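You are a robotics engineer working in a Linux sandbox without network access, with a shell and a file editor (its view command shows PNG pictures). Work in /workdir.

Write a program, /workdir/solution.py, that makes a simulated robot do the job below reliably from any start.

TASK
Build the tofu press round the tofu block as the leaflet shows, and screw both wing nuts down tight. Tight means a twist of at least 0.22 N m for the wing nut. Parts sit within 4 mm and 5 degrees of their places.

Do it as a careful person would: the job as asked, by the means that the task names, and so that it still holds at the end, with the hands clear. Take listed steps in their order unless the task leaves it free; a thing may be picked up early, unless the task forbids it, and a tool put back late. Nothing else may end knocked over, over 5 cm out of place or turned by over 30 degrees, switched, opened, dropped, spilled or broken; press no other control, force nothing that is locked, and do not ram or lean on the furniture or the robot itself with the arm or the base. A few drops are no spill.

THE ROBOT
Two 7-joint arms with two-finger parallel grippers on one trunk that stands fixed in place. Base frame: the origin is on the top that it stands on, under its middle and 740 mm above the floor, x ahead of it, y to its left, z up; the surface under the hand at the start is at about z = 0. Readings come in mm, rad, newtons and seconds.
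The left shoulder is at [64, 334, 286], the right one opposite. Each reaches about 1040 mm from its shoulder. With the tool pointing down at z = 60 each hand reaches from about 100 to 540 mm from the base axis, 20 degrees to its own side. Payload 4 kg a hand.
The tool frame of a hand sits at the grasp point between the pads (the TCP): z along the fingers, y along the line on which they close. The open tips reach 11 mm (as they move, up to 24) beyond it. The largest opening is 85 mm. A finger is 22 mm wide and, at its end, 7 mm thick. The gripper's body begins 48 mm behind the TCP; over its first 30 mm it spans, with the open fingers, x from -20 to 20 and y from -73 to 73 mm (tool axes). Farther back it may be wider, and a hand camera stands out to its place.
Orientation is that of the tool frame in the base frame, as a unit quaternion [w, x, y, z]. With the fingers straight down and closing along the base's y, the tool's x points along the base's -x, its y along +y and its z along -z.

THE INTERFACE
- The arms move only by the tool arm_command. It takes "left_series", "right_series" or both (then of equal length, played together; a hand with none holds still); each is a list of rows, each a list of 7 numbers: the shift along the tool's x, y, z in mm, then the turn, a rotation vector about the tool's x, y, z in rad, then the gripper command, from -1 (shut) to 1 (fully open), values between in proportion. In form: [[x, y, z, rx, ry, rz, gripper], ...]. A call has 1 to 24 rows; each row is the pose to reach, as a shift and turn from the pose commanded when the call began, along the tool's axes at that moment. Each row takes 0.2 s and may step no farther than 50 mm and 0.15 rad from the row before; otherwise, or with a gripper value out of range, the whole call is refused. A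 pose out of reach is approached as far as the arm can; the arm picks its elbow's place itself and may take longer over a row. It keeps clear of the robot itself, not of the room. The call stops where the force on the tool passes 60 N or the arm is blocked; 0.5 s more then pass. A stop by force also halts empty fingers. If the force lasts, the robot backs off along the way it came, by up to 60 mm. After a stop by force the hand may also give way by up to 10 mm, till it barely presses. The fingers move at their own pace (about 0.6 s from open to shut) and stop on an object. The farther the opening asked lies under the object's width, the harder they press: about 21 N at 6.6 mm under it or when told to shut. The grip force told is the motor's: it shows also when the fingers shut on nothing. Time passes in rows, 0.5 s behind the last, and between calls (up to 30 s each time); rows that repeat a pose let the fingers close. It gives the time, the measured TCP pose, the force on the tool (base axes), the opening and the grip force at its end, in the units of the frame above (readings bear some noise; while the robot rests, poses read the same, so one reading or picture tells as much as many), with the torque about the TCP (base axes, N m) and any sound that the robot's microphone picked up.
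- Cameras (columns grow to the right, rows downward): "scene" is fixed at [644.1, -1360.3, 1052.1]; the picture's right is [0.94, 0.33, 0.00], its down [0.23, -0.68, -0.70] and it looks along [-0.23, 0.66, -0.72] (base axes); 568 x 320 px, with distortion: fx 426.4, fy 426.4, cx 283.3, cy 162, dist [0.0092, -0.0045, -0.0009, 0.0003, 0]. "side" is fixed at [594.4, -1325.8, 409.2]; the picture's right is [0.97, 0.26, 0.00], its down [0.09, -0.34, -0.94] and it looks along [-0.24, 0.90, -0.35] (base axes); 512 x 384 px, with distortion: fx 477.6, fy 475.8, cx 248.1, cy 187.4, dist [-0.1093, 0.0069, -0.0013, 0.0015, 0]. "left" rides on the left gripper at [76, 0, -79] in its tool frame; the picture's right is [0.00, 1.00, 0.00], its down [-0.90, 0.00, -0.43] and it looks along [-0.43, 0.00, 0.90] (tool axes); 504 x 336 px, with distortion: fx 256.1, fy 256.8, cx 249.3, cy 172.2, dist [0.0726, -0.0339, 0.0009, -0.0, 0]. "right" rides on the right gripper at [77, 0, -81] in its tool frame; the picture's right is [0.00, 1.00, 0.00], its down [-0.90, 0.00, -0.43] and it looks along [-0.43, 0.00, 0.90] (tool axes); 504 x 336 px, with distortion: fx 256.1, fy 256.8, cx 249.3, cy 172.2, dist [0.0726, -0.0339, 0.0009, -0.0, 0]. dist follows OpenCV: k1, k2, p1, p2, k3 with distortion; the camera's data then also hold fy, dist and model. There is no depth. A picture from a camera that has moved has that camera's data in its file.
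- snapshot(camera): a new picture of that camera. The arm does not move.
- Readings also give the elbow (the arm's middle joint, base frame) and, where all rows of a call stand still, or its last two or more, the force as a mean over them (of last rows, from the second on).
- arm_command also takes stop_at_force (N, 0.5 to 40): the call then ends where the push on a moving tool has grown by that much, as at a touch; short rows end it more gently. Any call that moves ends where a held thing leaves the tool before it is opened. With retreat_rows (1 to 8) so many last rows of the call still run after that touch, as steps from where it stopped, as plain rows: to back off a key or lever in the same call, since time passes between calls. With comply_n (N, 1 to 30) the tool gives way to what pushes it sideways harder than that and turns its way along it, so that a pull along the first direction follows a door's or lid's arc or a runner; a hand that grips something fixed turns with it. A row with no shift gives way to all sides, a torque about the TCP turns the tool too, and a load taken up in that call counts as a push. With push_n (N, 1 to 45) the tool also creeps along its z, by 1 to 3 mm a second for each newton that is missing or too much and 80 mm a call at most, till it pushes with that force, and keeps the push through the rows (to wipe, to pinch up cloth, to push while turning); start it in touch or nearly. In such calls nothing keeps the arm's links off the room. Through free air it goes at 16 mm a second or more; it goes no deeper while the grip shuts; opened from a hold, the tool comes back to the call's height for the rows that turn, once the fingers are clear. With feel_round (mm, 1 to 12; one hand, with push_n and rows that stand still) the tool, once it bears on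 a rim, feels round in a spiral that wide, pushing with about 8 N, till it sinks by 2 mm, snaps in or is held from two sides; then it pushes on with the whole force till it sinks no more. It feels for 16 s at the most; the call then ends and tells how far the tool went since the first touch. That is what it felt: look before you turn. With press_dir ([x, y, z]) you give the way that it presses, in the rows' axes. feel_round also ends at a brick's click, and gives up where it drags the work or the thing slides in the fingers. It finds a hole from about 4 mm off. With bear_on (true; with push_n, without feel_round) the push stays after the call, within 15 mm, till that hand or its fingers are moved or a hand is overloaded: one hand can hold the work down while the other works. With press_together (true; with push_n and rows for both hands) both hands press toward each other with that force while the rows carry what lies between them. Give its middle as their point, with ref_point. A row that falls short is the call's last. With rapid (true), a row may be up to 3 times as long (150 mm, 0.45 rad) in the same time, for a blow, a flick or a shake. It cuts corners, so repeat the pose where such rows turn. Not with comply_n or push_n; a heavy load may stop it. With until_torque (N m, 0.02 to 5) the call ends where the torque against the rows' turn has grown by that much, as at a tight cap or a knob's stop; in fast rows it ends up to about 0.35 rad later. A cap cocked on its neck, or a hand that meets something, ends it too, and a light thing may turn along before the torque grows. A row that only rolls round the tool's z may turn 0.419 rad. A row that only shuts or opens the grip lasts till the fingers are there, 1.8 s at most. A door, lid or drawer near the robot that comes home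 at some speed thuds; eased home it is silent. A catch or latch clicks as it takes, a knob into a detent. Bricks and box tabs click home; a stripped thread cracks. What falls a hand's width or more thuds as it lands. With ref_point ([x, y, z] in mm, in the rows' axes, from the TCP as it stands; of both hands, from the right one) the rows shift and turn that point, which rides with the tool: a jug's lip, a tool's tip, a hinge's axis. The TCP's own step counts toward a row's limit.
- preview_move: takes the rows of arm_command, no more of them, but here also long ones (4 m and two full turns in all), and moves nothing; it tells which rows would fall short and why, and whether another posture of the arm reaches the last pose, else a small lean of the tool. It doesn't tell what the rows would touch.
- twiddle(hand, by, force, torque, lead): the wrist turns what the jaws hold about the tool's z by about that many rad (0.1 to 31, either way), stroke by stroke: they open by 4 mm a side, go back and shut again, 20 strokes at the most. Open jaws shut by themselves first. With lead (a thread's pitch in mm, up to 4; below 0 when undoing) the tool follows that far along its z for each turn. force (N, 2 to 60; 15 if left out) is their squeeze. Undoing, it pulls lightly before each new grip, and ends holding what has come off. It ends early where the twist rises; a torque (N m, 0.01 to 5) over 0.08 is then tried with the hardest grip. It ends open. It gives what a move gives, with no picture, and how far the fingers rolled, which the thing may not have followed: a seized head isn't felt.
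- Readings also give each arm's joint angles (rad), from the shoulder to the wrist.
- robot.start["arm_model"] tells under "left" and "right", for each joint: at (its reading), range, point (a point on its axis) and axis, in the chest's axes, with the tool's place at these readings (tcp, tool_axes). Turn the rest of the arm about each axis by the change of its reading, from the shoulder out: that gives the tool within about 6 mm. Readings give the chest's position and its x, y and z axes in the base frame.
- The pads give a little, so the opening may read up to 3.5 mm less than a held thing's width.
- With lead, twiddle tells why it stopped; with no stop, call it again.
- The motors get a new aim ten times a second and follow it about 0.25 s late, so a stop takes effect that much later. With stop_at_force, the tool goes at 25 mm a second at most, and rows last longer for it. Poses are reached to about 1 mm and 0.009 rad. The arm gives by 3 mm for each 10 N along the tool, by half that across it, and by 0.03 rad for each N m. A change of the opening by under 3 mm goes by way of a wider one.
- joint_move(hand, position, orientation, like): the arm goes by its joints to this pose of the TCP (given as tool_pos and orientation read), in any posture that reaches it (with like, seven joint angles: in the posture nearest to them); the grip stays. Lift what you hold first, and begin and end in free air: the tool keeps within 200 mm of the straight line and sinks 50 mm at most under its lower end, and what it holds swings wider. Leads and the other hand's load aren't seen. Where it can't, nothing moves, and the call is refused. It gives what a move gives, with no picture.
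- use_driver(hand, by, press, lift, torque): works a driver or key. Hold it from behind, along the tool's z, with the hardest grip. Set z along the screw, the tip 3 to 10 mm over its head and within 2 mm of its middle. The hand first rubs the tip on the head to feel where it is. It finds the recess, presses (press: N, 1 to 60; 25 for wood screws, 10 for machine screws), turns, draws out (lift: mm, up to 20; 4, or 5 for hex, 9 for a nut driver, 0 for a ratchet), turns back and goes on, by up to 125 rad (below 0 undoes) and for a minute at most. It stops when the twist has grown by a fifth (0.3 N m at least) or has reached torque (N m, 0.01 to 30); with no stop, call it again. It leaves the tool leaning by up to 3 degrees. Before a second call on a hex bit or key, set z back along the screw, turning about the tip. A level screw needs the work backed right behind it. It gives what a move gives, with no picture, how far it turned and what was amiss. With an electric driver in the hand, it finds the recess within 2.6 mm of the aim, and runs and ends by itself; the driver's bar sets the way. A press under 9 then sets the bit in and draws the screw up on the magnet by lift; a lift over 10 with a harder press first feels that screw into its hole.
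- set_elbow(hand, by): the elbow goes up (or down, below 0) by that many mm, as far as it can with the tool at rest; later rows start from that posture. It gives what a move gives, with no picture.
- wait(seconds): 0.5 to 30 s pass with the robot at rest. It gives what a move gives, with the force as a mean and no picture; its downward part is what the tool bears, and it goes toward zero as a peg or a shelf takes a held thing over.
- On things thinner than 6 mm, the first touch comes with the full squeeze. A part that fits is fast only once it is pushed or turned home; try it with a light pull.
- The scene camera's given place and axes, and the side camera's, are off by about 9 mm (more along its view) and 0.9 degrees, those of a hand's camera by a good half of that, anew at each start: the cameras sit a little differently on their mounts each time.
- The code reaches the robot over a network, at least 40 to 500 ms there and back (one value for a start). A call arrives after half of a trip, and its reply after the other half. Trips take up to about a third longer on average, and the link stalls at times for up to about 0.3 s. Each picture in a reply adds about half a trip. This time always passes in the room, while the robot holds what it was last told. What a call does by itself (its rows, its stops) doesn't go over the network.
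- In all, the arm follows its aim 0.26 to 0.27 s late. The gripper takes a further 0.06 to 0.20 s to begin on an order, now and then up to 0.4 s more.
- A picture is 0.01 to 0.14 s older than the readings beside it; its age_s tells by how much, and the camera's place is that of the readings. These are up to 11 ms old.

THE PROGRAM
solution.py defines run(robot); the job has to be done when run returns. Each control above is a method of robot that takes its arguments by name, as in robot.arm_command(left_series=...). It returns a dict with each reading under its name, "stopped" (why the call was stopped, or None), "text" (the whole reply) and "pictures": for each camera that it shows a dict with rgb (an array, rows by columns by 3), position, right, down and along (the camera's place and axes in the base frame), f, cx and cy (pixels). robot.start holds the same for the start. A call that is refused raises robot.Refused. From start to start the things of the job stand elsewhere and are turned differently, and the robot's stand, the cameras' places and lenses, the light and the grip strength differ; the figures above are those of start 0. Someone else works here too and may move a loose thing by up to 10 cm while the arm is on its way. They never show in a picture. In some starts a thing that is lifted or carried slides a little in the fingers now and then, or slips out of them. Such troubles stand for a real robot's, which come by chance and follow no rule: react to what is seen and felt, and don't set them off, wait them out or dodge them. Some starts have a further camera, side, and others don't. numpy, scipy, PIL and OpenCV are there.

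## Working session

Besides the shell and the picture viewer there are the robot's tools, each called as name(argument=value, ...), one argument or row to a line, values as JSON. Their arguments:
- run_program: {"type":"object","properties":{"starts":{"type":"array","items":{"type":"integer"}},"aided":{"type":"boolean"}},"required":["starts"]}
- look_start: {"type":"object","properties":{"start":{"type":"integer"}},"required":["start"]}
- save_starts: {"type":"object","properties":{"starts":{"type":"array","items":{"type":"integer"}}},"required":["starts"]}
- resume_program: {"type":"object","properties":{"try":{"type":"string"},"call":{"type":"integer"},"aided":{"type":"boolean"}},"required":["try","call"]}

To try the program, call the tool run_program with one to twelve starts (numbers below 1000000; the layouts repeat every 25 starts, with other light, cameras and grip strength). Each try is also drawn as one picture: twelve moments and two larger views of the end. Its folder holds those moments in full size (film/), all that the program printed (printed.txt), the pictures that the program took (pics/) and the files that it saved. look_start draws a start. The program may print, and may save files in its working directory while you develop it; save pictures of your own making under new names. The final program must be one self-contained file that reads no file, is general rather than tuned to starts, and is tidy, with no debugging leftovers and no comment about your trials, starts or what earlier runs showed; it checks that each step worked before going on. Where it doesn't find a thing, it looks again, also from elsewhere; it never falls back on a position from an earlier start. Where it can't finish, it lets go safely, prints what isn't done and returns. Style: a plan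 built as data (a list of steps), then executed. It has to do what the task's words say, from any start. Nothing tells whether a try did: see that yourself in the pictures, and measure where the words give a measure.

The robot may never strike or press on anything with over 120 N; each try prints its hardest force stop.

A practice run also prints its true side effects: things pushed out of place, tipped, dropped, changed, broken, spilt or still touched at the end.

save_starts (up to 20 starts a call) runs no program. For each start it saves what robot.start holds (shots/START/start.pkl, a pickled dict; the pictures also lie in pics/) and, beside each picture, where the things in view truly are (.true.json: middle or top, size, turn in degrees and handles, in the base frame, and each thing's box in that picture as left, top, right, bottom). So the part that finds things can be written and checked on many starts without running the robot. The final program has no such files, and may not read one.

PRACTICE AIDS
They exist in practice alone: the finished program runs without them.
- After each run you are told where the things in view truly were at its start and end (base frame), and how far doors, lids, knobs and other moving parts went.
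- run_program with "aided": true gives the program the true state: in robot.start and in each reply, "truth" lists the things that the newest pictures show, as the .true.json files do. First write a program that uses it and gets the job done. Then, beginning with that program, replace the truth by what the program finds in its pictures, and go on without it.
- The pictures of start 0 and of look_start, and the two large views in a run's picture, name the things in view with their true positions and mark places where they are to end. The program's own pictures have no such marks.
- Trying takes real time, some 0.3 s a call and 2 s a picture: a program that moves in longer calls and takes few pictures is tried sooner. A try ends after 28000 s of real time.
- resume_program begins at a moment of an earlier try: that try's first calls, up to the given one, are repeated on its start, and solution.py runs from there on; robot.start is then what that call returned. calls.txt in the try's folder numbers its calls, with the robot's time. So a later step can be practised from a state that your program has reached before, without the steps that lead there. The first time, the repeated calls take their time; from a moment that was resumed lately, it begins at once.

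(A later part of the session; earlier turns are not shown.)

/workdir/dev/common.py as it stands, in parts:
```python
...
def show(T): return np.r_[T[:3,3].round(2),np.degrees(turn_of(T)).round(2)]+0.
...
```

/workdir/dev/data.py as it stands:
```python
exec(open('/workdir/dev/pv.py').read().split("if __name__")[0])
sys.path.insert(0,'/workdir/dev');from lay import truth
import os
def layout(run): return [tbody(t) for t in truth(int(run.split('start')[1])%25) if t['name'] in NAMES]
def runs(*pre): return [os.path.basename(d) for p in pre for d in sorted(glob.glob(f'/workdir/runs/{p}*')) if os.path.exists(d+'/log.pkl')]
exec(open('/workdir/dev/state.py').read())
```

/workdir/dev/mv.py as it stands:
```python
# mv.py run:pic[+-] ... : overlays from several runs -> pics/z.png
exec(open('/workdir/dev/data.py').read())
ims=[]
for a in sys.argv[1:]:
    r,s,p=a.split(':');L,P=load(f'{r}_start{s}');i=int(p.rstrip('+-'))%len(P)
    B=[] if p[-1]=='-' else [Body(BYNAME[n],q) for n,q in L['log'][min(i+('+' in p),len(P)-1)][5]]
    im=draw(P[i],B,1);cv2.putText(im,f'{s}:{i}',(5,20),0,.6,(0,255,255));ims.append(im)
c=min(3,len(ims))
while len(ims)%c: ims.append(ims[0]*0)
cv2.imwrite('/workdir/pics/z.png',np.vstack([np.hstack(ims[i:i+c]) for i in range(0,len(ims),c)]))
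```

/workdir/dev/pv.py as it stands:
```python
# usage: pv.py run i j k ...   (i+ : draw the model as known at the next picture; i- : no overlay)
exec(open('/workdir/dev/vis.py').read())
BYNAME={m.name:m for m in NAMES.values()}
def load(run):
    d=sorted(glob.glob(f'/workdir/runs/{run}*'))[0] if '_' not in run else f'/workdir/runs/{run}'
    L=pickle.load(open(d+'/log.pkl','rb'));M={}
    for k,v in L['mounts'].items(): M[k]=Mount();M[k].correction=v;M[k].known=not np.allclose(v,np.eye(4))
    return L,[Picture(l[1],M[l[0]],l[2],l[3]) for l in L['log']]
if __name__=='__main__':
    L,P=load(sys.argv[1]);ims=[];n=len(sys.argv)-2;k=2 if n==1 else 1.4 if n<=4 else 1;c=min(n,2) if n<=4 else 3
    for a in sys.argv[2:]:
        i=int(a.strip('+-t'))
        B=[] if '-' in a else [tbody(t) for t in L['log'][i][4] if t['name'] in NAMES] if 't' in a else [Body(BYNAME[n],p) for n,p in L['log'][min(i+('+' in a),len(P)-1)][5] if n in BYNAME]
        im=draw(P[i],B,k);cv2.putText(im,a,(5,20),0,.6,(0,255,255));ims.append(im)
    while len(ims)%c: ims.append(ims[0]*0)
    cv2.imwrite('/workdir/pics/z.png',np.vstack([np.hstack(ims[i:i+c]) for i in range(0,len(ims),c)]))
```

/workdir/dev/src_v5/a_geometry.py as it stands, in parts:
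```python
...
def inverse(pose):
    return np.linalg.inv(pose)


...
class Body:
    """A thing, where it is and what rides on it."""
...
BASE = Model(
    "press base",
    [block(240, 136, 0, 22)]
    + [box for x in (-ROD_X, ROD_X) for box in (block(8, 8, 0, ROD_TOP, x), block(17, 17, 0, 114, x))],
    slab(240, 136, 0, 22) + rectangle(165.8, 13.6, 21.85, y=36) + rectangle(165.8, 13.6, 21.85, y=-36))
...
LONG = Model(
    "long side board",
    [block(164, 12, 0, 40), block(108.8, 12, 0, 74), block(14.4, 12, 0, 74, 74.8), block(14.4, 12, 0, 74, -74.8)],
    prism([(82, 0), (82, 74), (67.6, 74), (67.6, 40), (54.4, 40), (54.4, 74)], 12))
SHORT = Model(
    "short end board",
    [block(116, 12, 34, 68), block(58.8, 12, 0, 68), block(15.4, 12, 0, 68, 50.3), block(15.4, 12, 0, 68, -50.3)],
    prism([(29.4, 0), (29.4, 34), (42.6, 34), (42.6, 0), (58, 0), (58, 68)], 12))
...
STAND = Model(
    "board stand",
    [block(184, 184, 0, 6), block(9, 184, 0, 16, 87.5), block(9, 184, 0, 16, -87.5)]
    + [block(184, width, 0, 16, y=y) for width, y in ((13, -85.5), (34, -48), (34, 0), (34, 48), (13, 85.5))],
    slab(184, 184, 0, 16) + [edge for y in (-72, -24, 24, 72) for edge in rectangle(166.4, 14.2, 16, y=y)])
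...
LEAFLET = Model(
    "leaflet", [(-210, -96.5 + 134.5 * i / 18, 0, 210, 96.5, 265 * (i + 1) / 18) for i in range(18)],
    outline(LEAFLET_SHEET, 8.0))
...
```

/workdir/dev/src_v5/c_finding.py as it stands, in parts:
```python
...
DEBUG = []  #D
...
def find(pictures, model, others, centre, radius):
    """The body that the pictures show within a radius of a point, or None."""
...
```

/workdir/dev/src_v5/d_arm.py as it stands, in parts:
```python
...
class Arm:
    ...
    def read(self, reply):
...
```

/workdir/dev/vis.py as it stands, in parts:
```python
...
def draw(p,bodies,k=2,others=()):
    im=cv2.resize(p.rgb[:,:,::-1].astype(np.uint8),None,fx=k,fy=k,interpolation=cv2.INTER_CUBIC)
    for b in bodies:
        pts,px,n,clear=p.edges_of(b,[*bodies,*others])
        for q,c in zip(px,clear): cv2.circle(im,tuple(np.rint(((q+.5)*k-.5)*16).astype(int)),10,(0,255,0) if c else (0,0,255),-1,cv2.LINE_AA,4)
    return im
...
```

View /workdir/pics/z.png

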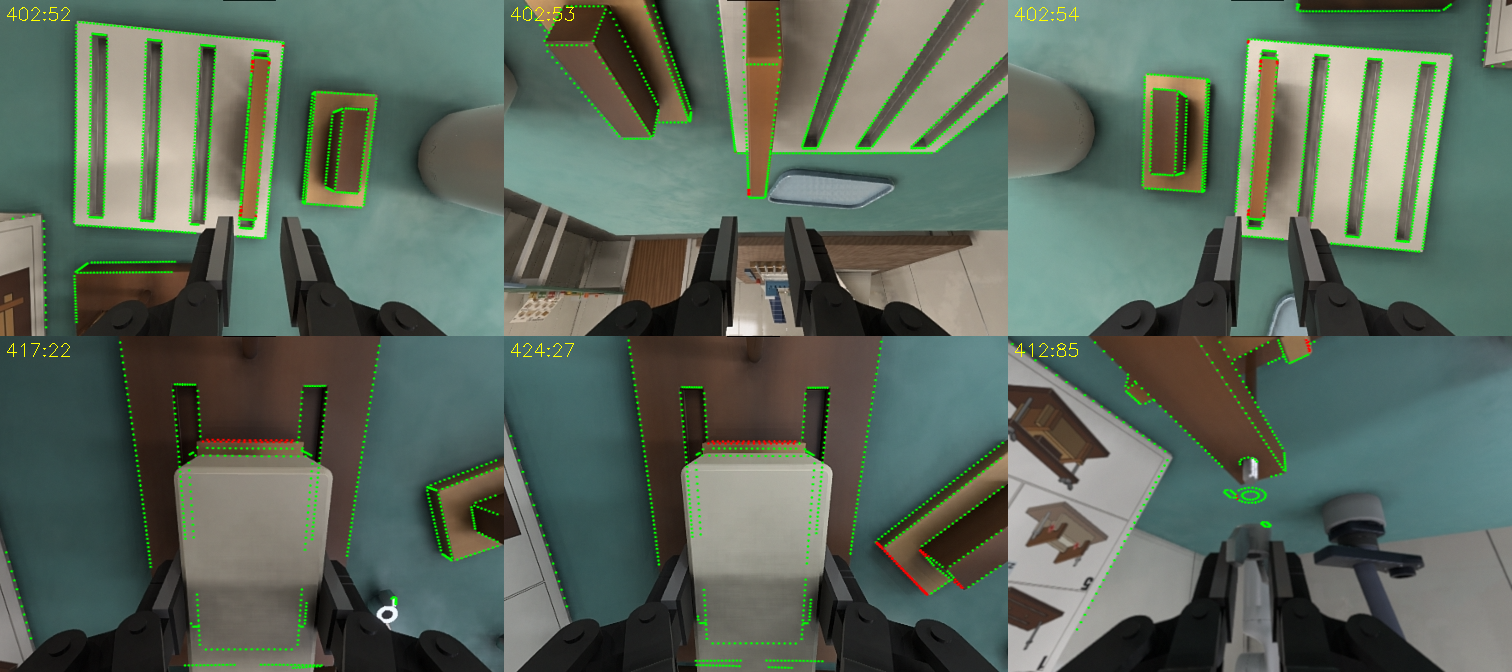

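```bash
cd /workdir && cat > dev/t12.py <<'E'
# leaflet detection from the first panorama
exec(open('/workdir/dev/data.py').read())
def one(r):
    L,P=load(r);T=layout(r);t=[b for b in T if b.model is LEAFLET][0];o=[b for b in T if b.model in(BASE,STAND,LONG,SHORT)]
    mid=np.mean([L['start'][s+'_tool_pos'] for s in('left','right')],0);DEBUG.clear()
    b=find(P[:4],LEAFLET,o,mid,650);e=show(inverse(t.pose)@DEBUG[0][2])[[0,1,5]]
    return r,bool(b),[d[:2] for d in DEBUG],e,np.hstack([draw(p,[Body(LEAFLET,DEBUG[0][2])],.75,o) for p in P[:4]])
from multiprocessing import Pool;cv2.setNumThreads(1);ims=[]
for r in Pool(2).imap(one,runs(*sys.argv[1:])):
    print(*r[:4])
    if r[2][0][1]<.58: ims.append(r[4])
if ims: cv2.imwrite('pics/z.png',np.vstack(ims[:4]))
E
OMP_NUM_THREADS=1 python3 dev/t12.py 027 026
```

```text
027_start402 True [(1.21, 0.7), (0.9, 0.39)] [-0.12  2.39  0.31]
027_start403 True [(1.37, 0.79)] [-0.14  2.72 -0.54]
027_start408 True [(1.35, 0.93), (0.97, 0.93)] [ 0.29  3.8  -0.12]
027_start409 True [(1.42, 0.75)] [-0.53  2.17 -0.05]
027_start410 True [(1.47, 0.81), (1.12, 0.76)] [ 0.38  2.69 -0.19]
027_start412 True [(1.44, 0.71)] [ 0.43  3.01 -0.39]
027_start413 True [(1.44, 0.6)] [ 0.17  2.01 -0.37]
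027_start417 True [(1.39, 0.8)] [-0.07  3.8   0.07]
027_start421 True [(1.13, 0.92), (0.85, 0.3)] [1.73 3.15 0.33]
027_start422 True [(1.45, 0.82)] [-0.18  2.62 -0.15]
027_start423 True [(1.33, 0.87)] [0.46 2.68 0.3 ]
027_start424 True [(1.33, 0.95)] [-0.48  3.86 -0.29]
026_start303 True [(1.29, 0.8)] [ 0.73  3.43 -0.55]
026_start305 True [(1.47, 0.8)] [-0.8   3.37 -0.25]
026_start307 True [(1.43, 0.84)] [-0.51  3.94 -0.56]
026_start309 True [(1.44, 0.74)] [-1.1   2.4  -0.11]
026_start311 True [(1.44, 0.8)] [-0.45  2.62 -0.28]
026_start312 True [(1.24, 0.79)] [ 0.11  2.6  -0.36]
026_start314 True [(1.42, 0.91)] [-0.1   3.74 -0.41]
026_start316 True [(1.36, 0.73)] [ 0.59  1.24 -0.2 ]
026_start317 True [(1.4, 0.68)] [-0.92  3.2   0.12]
026_start320 True [(1.45, 0.74)] [-0.9   2.33  0.19]
```

View /workdir/pics/z.png

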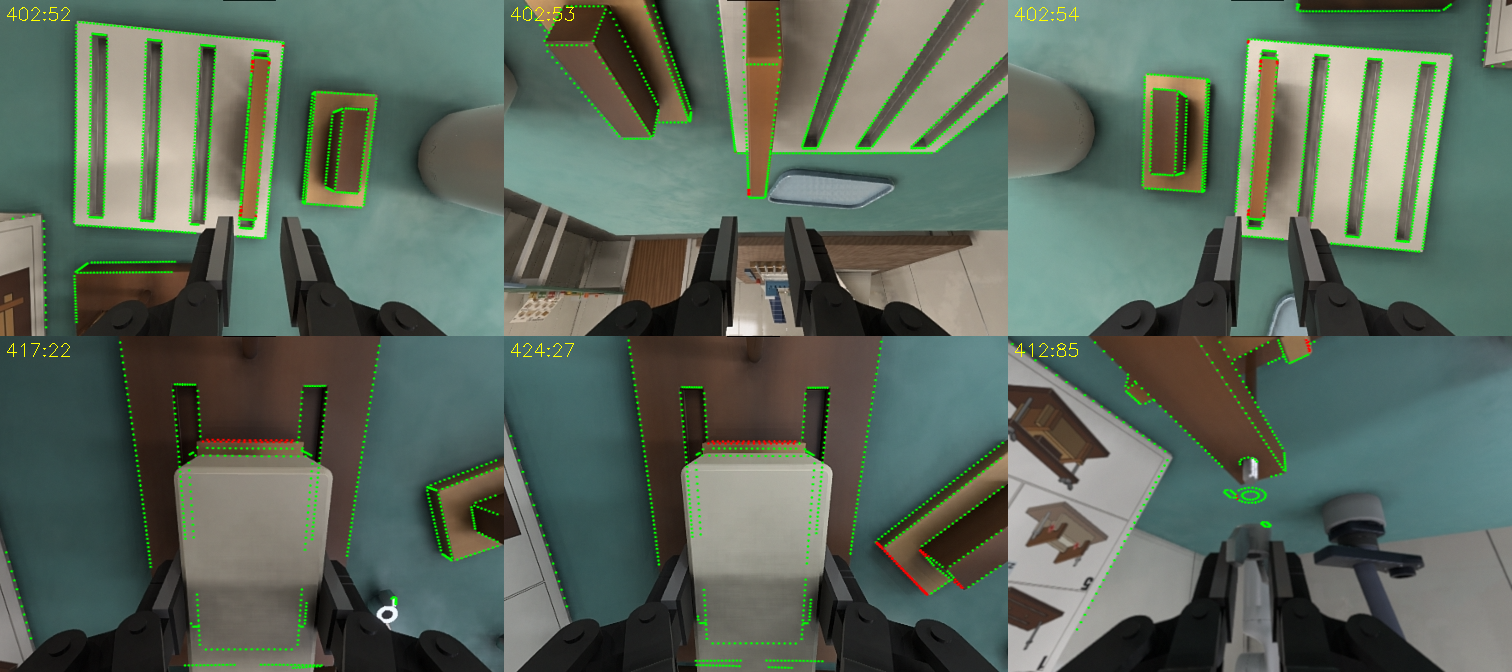

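```bash
cd /workdir && head -12 runs/027_start412/notes.txt | cut -c1-260; head -10 runs/027_start422/notes.txt | cut -c1-260; grep -h -m1 "found board stand" runs/02[2367]*/notes.txt | cut -c70-200; OMP_NUM_THREADS=1 python3 dev/mv.py 027:412:0- 027:412:1- 027:412:2- 027:412:3- 027:422:1- 027:422:2-
```

```text
0 p-1 find the parts
13 p3  found press base [ 332.97 -298.      0.      0.      0.    135.3 ] [(0.84, 0.99)]
13 p3  found board stand [ 542.08 -448.1     0.      0.      0.    -44.43] [(0.76, 0.52), (0.76, 0.36), (0.76, 0.82), (0.76, 0.35)]
13 p3  found leaflet None [(0.88, 0.49), (0.69, 0.29), (0.68, 0.16)]
25 p7  found press base [ 339.62 -297.74    0.      0.      0.    135.39] [(0.53, 0.87), (0.42, 0.57)]
25 p7  found board stand None [(0.31, 0.37), (0.31, 0.38), (0.31, 0.36), (0.31, 0.35), (0.3, 0.64), (0.3, 0.51), (0.3, 0.83), (0.3, 0.59)]
37 p11  found press base [ 337.96 -308.02    0.      0.      0.    135.24] [(0.83, 0.95)]
37 p11  found board stand [ 535.93 -438.32    0.      0.      0.    -44.39] [(0.67, 0.54), (0.67, 0.45), (0.67, 0.84), (0.67, 0.37)]
37 p11  found leaflet [ 538.28 -114.49    0.      0.      0.    -40.5 ] [(1.04, 0.86), (0.76, 0.54)]
37 p11  wall 680.0
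37 p11  wall 412.3895978443391
37 p11  wall 716.9694321750193
0 p-1 find the parts
13 p3  found press base [ 399.77 -163.22    0.      0.      0.    134.96] [(0.86, 0.98), (0.61, 0.98)]
13 p3  found board stand [ 526.78 -373.4     0.      0.      0.    -47.63] [(0.79, 0.56), (0.79, 0.39), (0.79, 0.85), (0.79, 0.38)]
13 p3  found leaflet None [(0.9, 0.5), (0.71, 0.44)]
25 p7  found press base [ 396.64 -167.42    0.      0.      0.    134.83] [(0.85, 0.99), (0.61, 0.75)]
25 p7  found board stand None [(0.4, 0.4), (0.4, 0.49), (0.4, 0.32), (0.4, 0.44), (0.35, 0.66), (0.35, 0.36), (0.35, 0.94), (0.35, 0.55), (0.34, 0.29), (0.34, 0.38), (0.34, 0.26), (0.34, 0.38)]
37 p11  found press base [ 403.01 -160.24    0.      0.      0.    135.29] [(0.72, 0.99)]
37 p11  found board stand [ 528.17 -375.9     0.      0.      0.    -47.52] [(0.75, 0.56), (0.75, 0.36), (0.75, 0.87), (0.75, 0.34), (0.56, 0.41), (0.56, 0.46), (0.56, 0.31), (0.56, 0.51)]
37 p11  found leaflet [621.96  26.27   0.     0.     0.   -44.8 ] [(0.58, 0.94), (0.52, 0.21), (0.51, 0.21)]
37 p11  wall 700.0
6.25] [(0.5, 0.52), (0.5, 0.43), (0.5, 0.89), (0.5, 0.45)]
8.32] [(0.74, 0.5), (0.74, 0.53), (0.74, 0.85), (0.74, 0.44)]
1.78] [(0.75, 0.55), (0.75, 0.48), (0.75, 0.9), (0.75, 0.54)]
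2.47] [(0.76, 0.5), (0.76, 0.48), (0.76, 0.86), (0.76, 0.43)]
2.26] [(0.7, 0.58), (0.7, 0.42), (0.7, 0.88), (0.7, 0.45)]
3.73] [(0.69, 0.43), (0.69, 0.44), (0.69, 0.88), (0.69, 0.45)]
5.79] [(0.58, 0.51), (0.58, 0.45), (0.58, 0.81), (0.58, 0.43)]
2.77] [(0.62, 0.54), (0.62, 0.44), (0.62, 0.9), (0.62, 0.39)]
3.86] [(0.79, 0.58), (0.79, 0.45), (0.79, 0.92), (0.79, 0.48)]
1.77] [(0.64, 0.39), (0.64, 0.52), (0.64, 0.91), (0.64, 0.51)]
1.05] [(0.72, 0.56), (0.72, 0.49), (0.72, 0.94), (0.72, 0.48)]
3.33] [(0.62, 0.47), (0.62, 0.42), (0.62, 0.85), (0.62, 0.45)]
4.38] [(0.65, 0.52), (0.65, 0.44), (0.65, 0.81), (0.65, 0.42)]
5.23] [(0.8, 0.55), (0.8, 0.54), (0.8, 0.91), (0.8, 0.6)]
3.26] [(0.56, 0.58), (0.56, 0.36), (0.56, 0.9), (0.56, 0.43)]
3.69] [(0.74, 0.41), (0.74, 0.3), (0.74, 0.87), (0.74, 0.38)]
8.39] [(0.8, 0.4), (0.8, 0.43), (0.8, 0.9), (0.8, 0.44)]
4.07] [(0.76, 0.55), (0.76, 0.37), (0.76, 0.89), (0.76, 0.44)]
2.34] [(0.74, 0.55), (0.74, 0.4), (0.74, 0.83), (0.74, 0.4)]
4.05] [(0.62, 0.59), (0.62, 0.44), (0.62, 0.87), (0.62, 0.49)]
5.2 ] [(0.62, 0.61), (0.62, 0.4), (0.62, 0.8), (0.62, 0.4)]
3.07] [(0.71, 0.53), (0.71, 0.45), (0.71, 0.87), (0.71, 0.5)]
8.12] [(0.74, 0.53), (0.74, 0.4), (0.74, 0.85), (0.74, 0.36)]
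4.45] [(0.78, 0.53), (0.78, 0.36), (0.78, 0.84), (0.78, 0.42)]
8.45] [(0.73, 0.54), (0.73, 0.4), (0.73, 0.88), (0.73, 0.38)]
3.14] [(0.79, 0.63), (0.79, 0.5), (0.79, 0.88), (0.79, 0.48)]
6.01] [(0.62, 0.53), (0.62, 0.35), (0.62, 0.88), (0.62, 0.36)]
4.12] [(0.7, 0.56), (0.7, 0.36), (0.7, 0.89), (0.7, 0.39)]
4.65] [(0.78, 0.57), (0.78, 0.56), (0.78, 0.89), (0.78, 0.48)]
2.11] [(0.77, 0.63), (0.77, 0.41), (0.77, 0.9), (0.77, 0.46)]
4.99] [(0.65, 0.53), (0.65, 0.38), (0.65, 0.82), (0.65, 0.41)]
3.69] [(0.74, 0.6), (0.74, 0.44), (0.74, 0.88), (0.74, 0.47)]
4.41] [(0.78, 0.6), (0.78, 0.4), (0.78, 0.88), (0.78, 0.42)]
4.43] [(0.76, 0.52), (0.76, 0.36), (0.76, 0.82), (0.76, 0.35)]
9.62] [(0.61, 0.46), (0.61, 0.35), (0.61, 0.79), (0.61, 0.41)]
6.31] [(0.6, 0.59), (0.6, 0.41), (0.6, 0.86), (0.6, 0.4)]
3.89] [(0.61, 0.51), (0.61, 0.38), (0.61, 0.88), (0.61, 0.38)]
7.63] [(0.79, 0.56), (0.79, 0.39), (0.79, 0.85), (0.79, 0.38)]
9.58] [(0.76, 0.48), (0.76, 0.45), (0.76, 0.86), (0.76, 0.4)]
5.97] [(0.79, 0.59), (0.79, 0.45), (0.79, 0.92), (0.79, 0.35)]
```

View /workdir/pics/z.png

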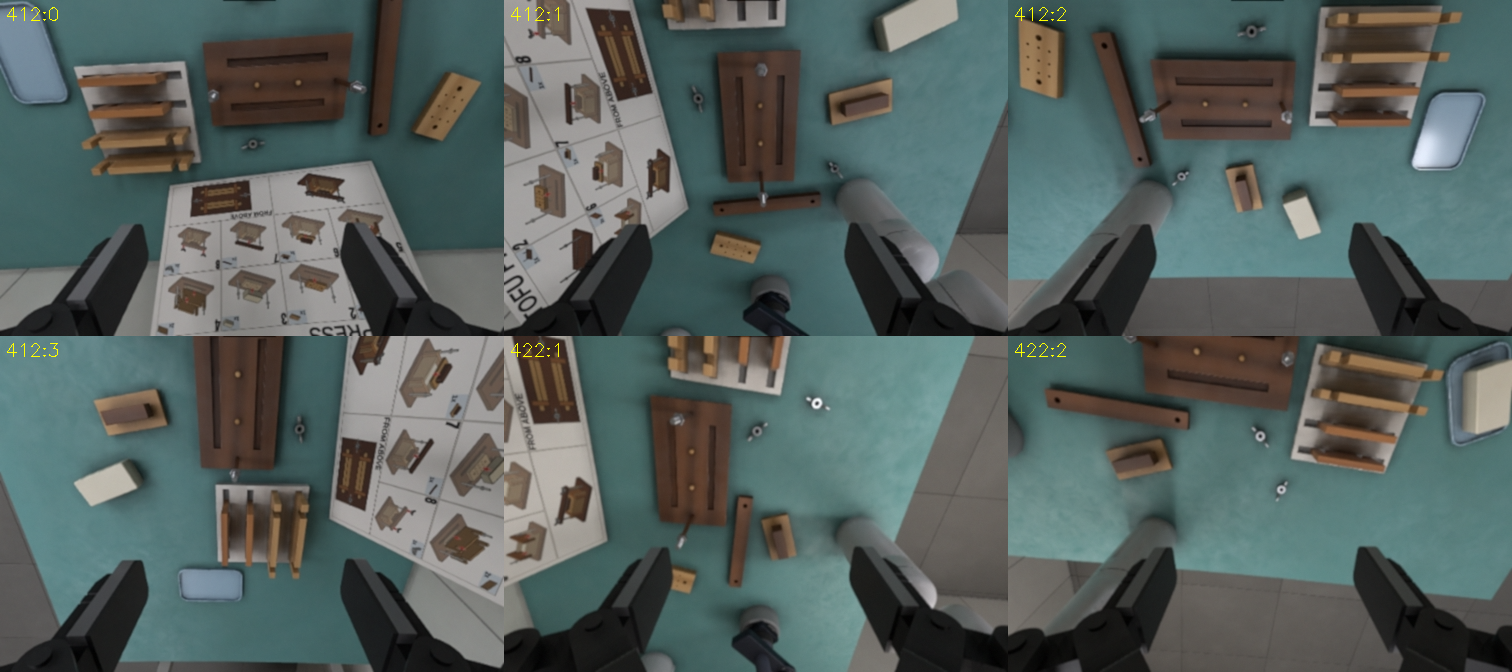

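```bash
cd /workdir && wc -l src/*.py && cat final.sh build.sh
```

```text
  314 src/a_geometry.py
  252 src/b_vision.py
  268 src/c_finding.py
  162 src/d_arm.py
  163 src/e_room.py
  158 src/f_grasps.py
  216 src/g_surveyor.py
  333 src/h_builder.py
   51 src/i_plan.py
 1917 total
#!/bin/bash
cd /workdir; cat src/*.py | grep -v '#D$' > solution.py; python3 -m py_compile solution.py; grep -n 'note(\|DEBUG\|show(\|state(' solution.py; wc solution.py
#!/bin/bash
cd /workdir; cat src/*.py "$@" > solution.py; python3 -m py_compile solution.py
```

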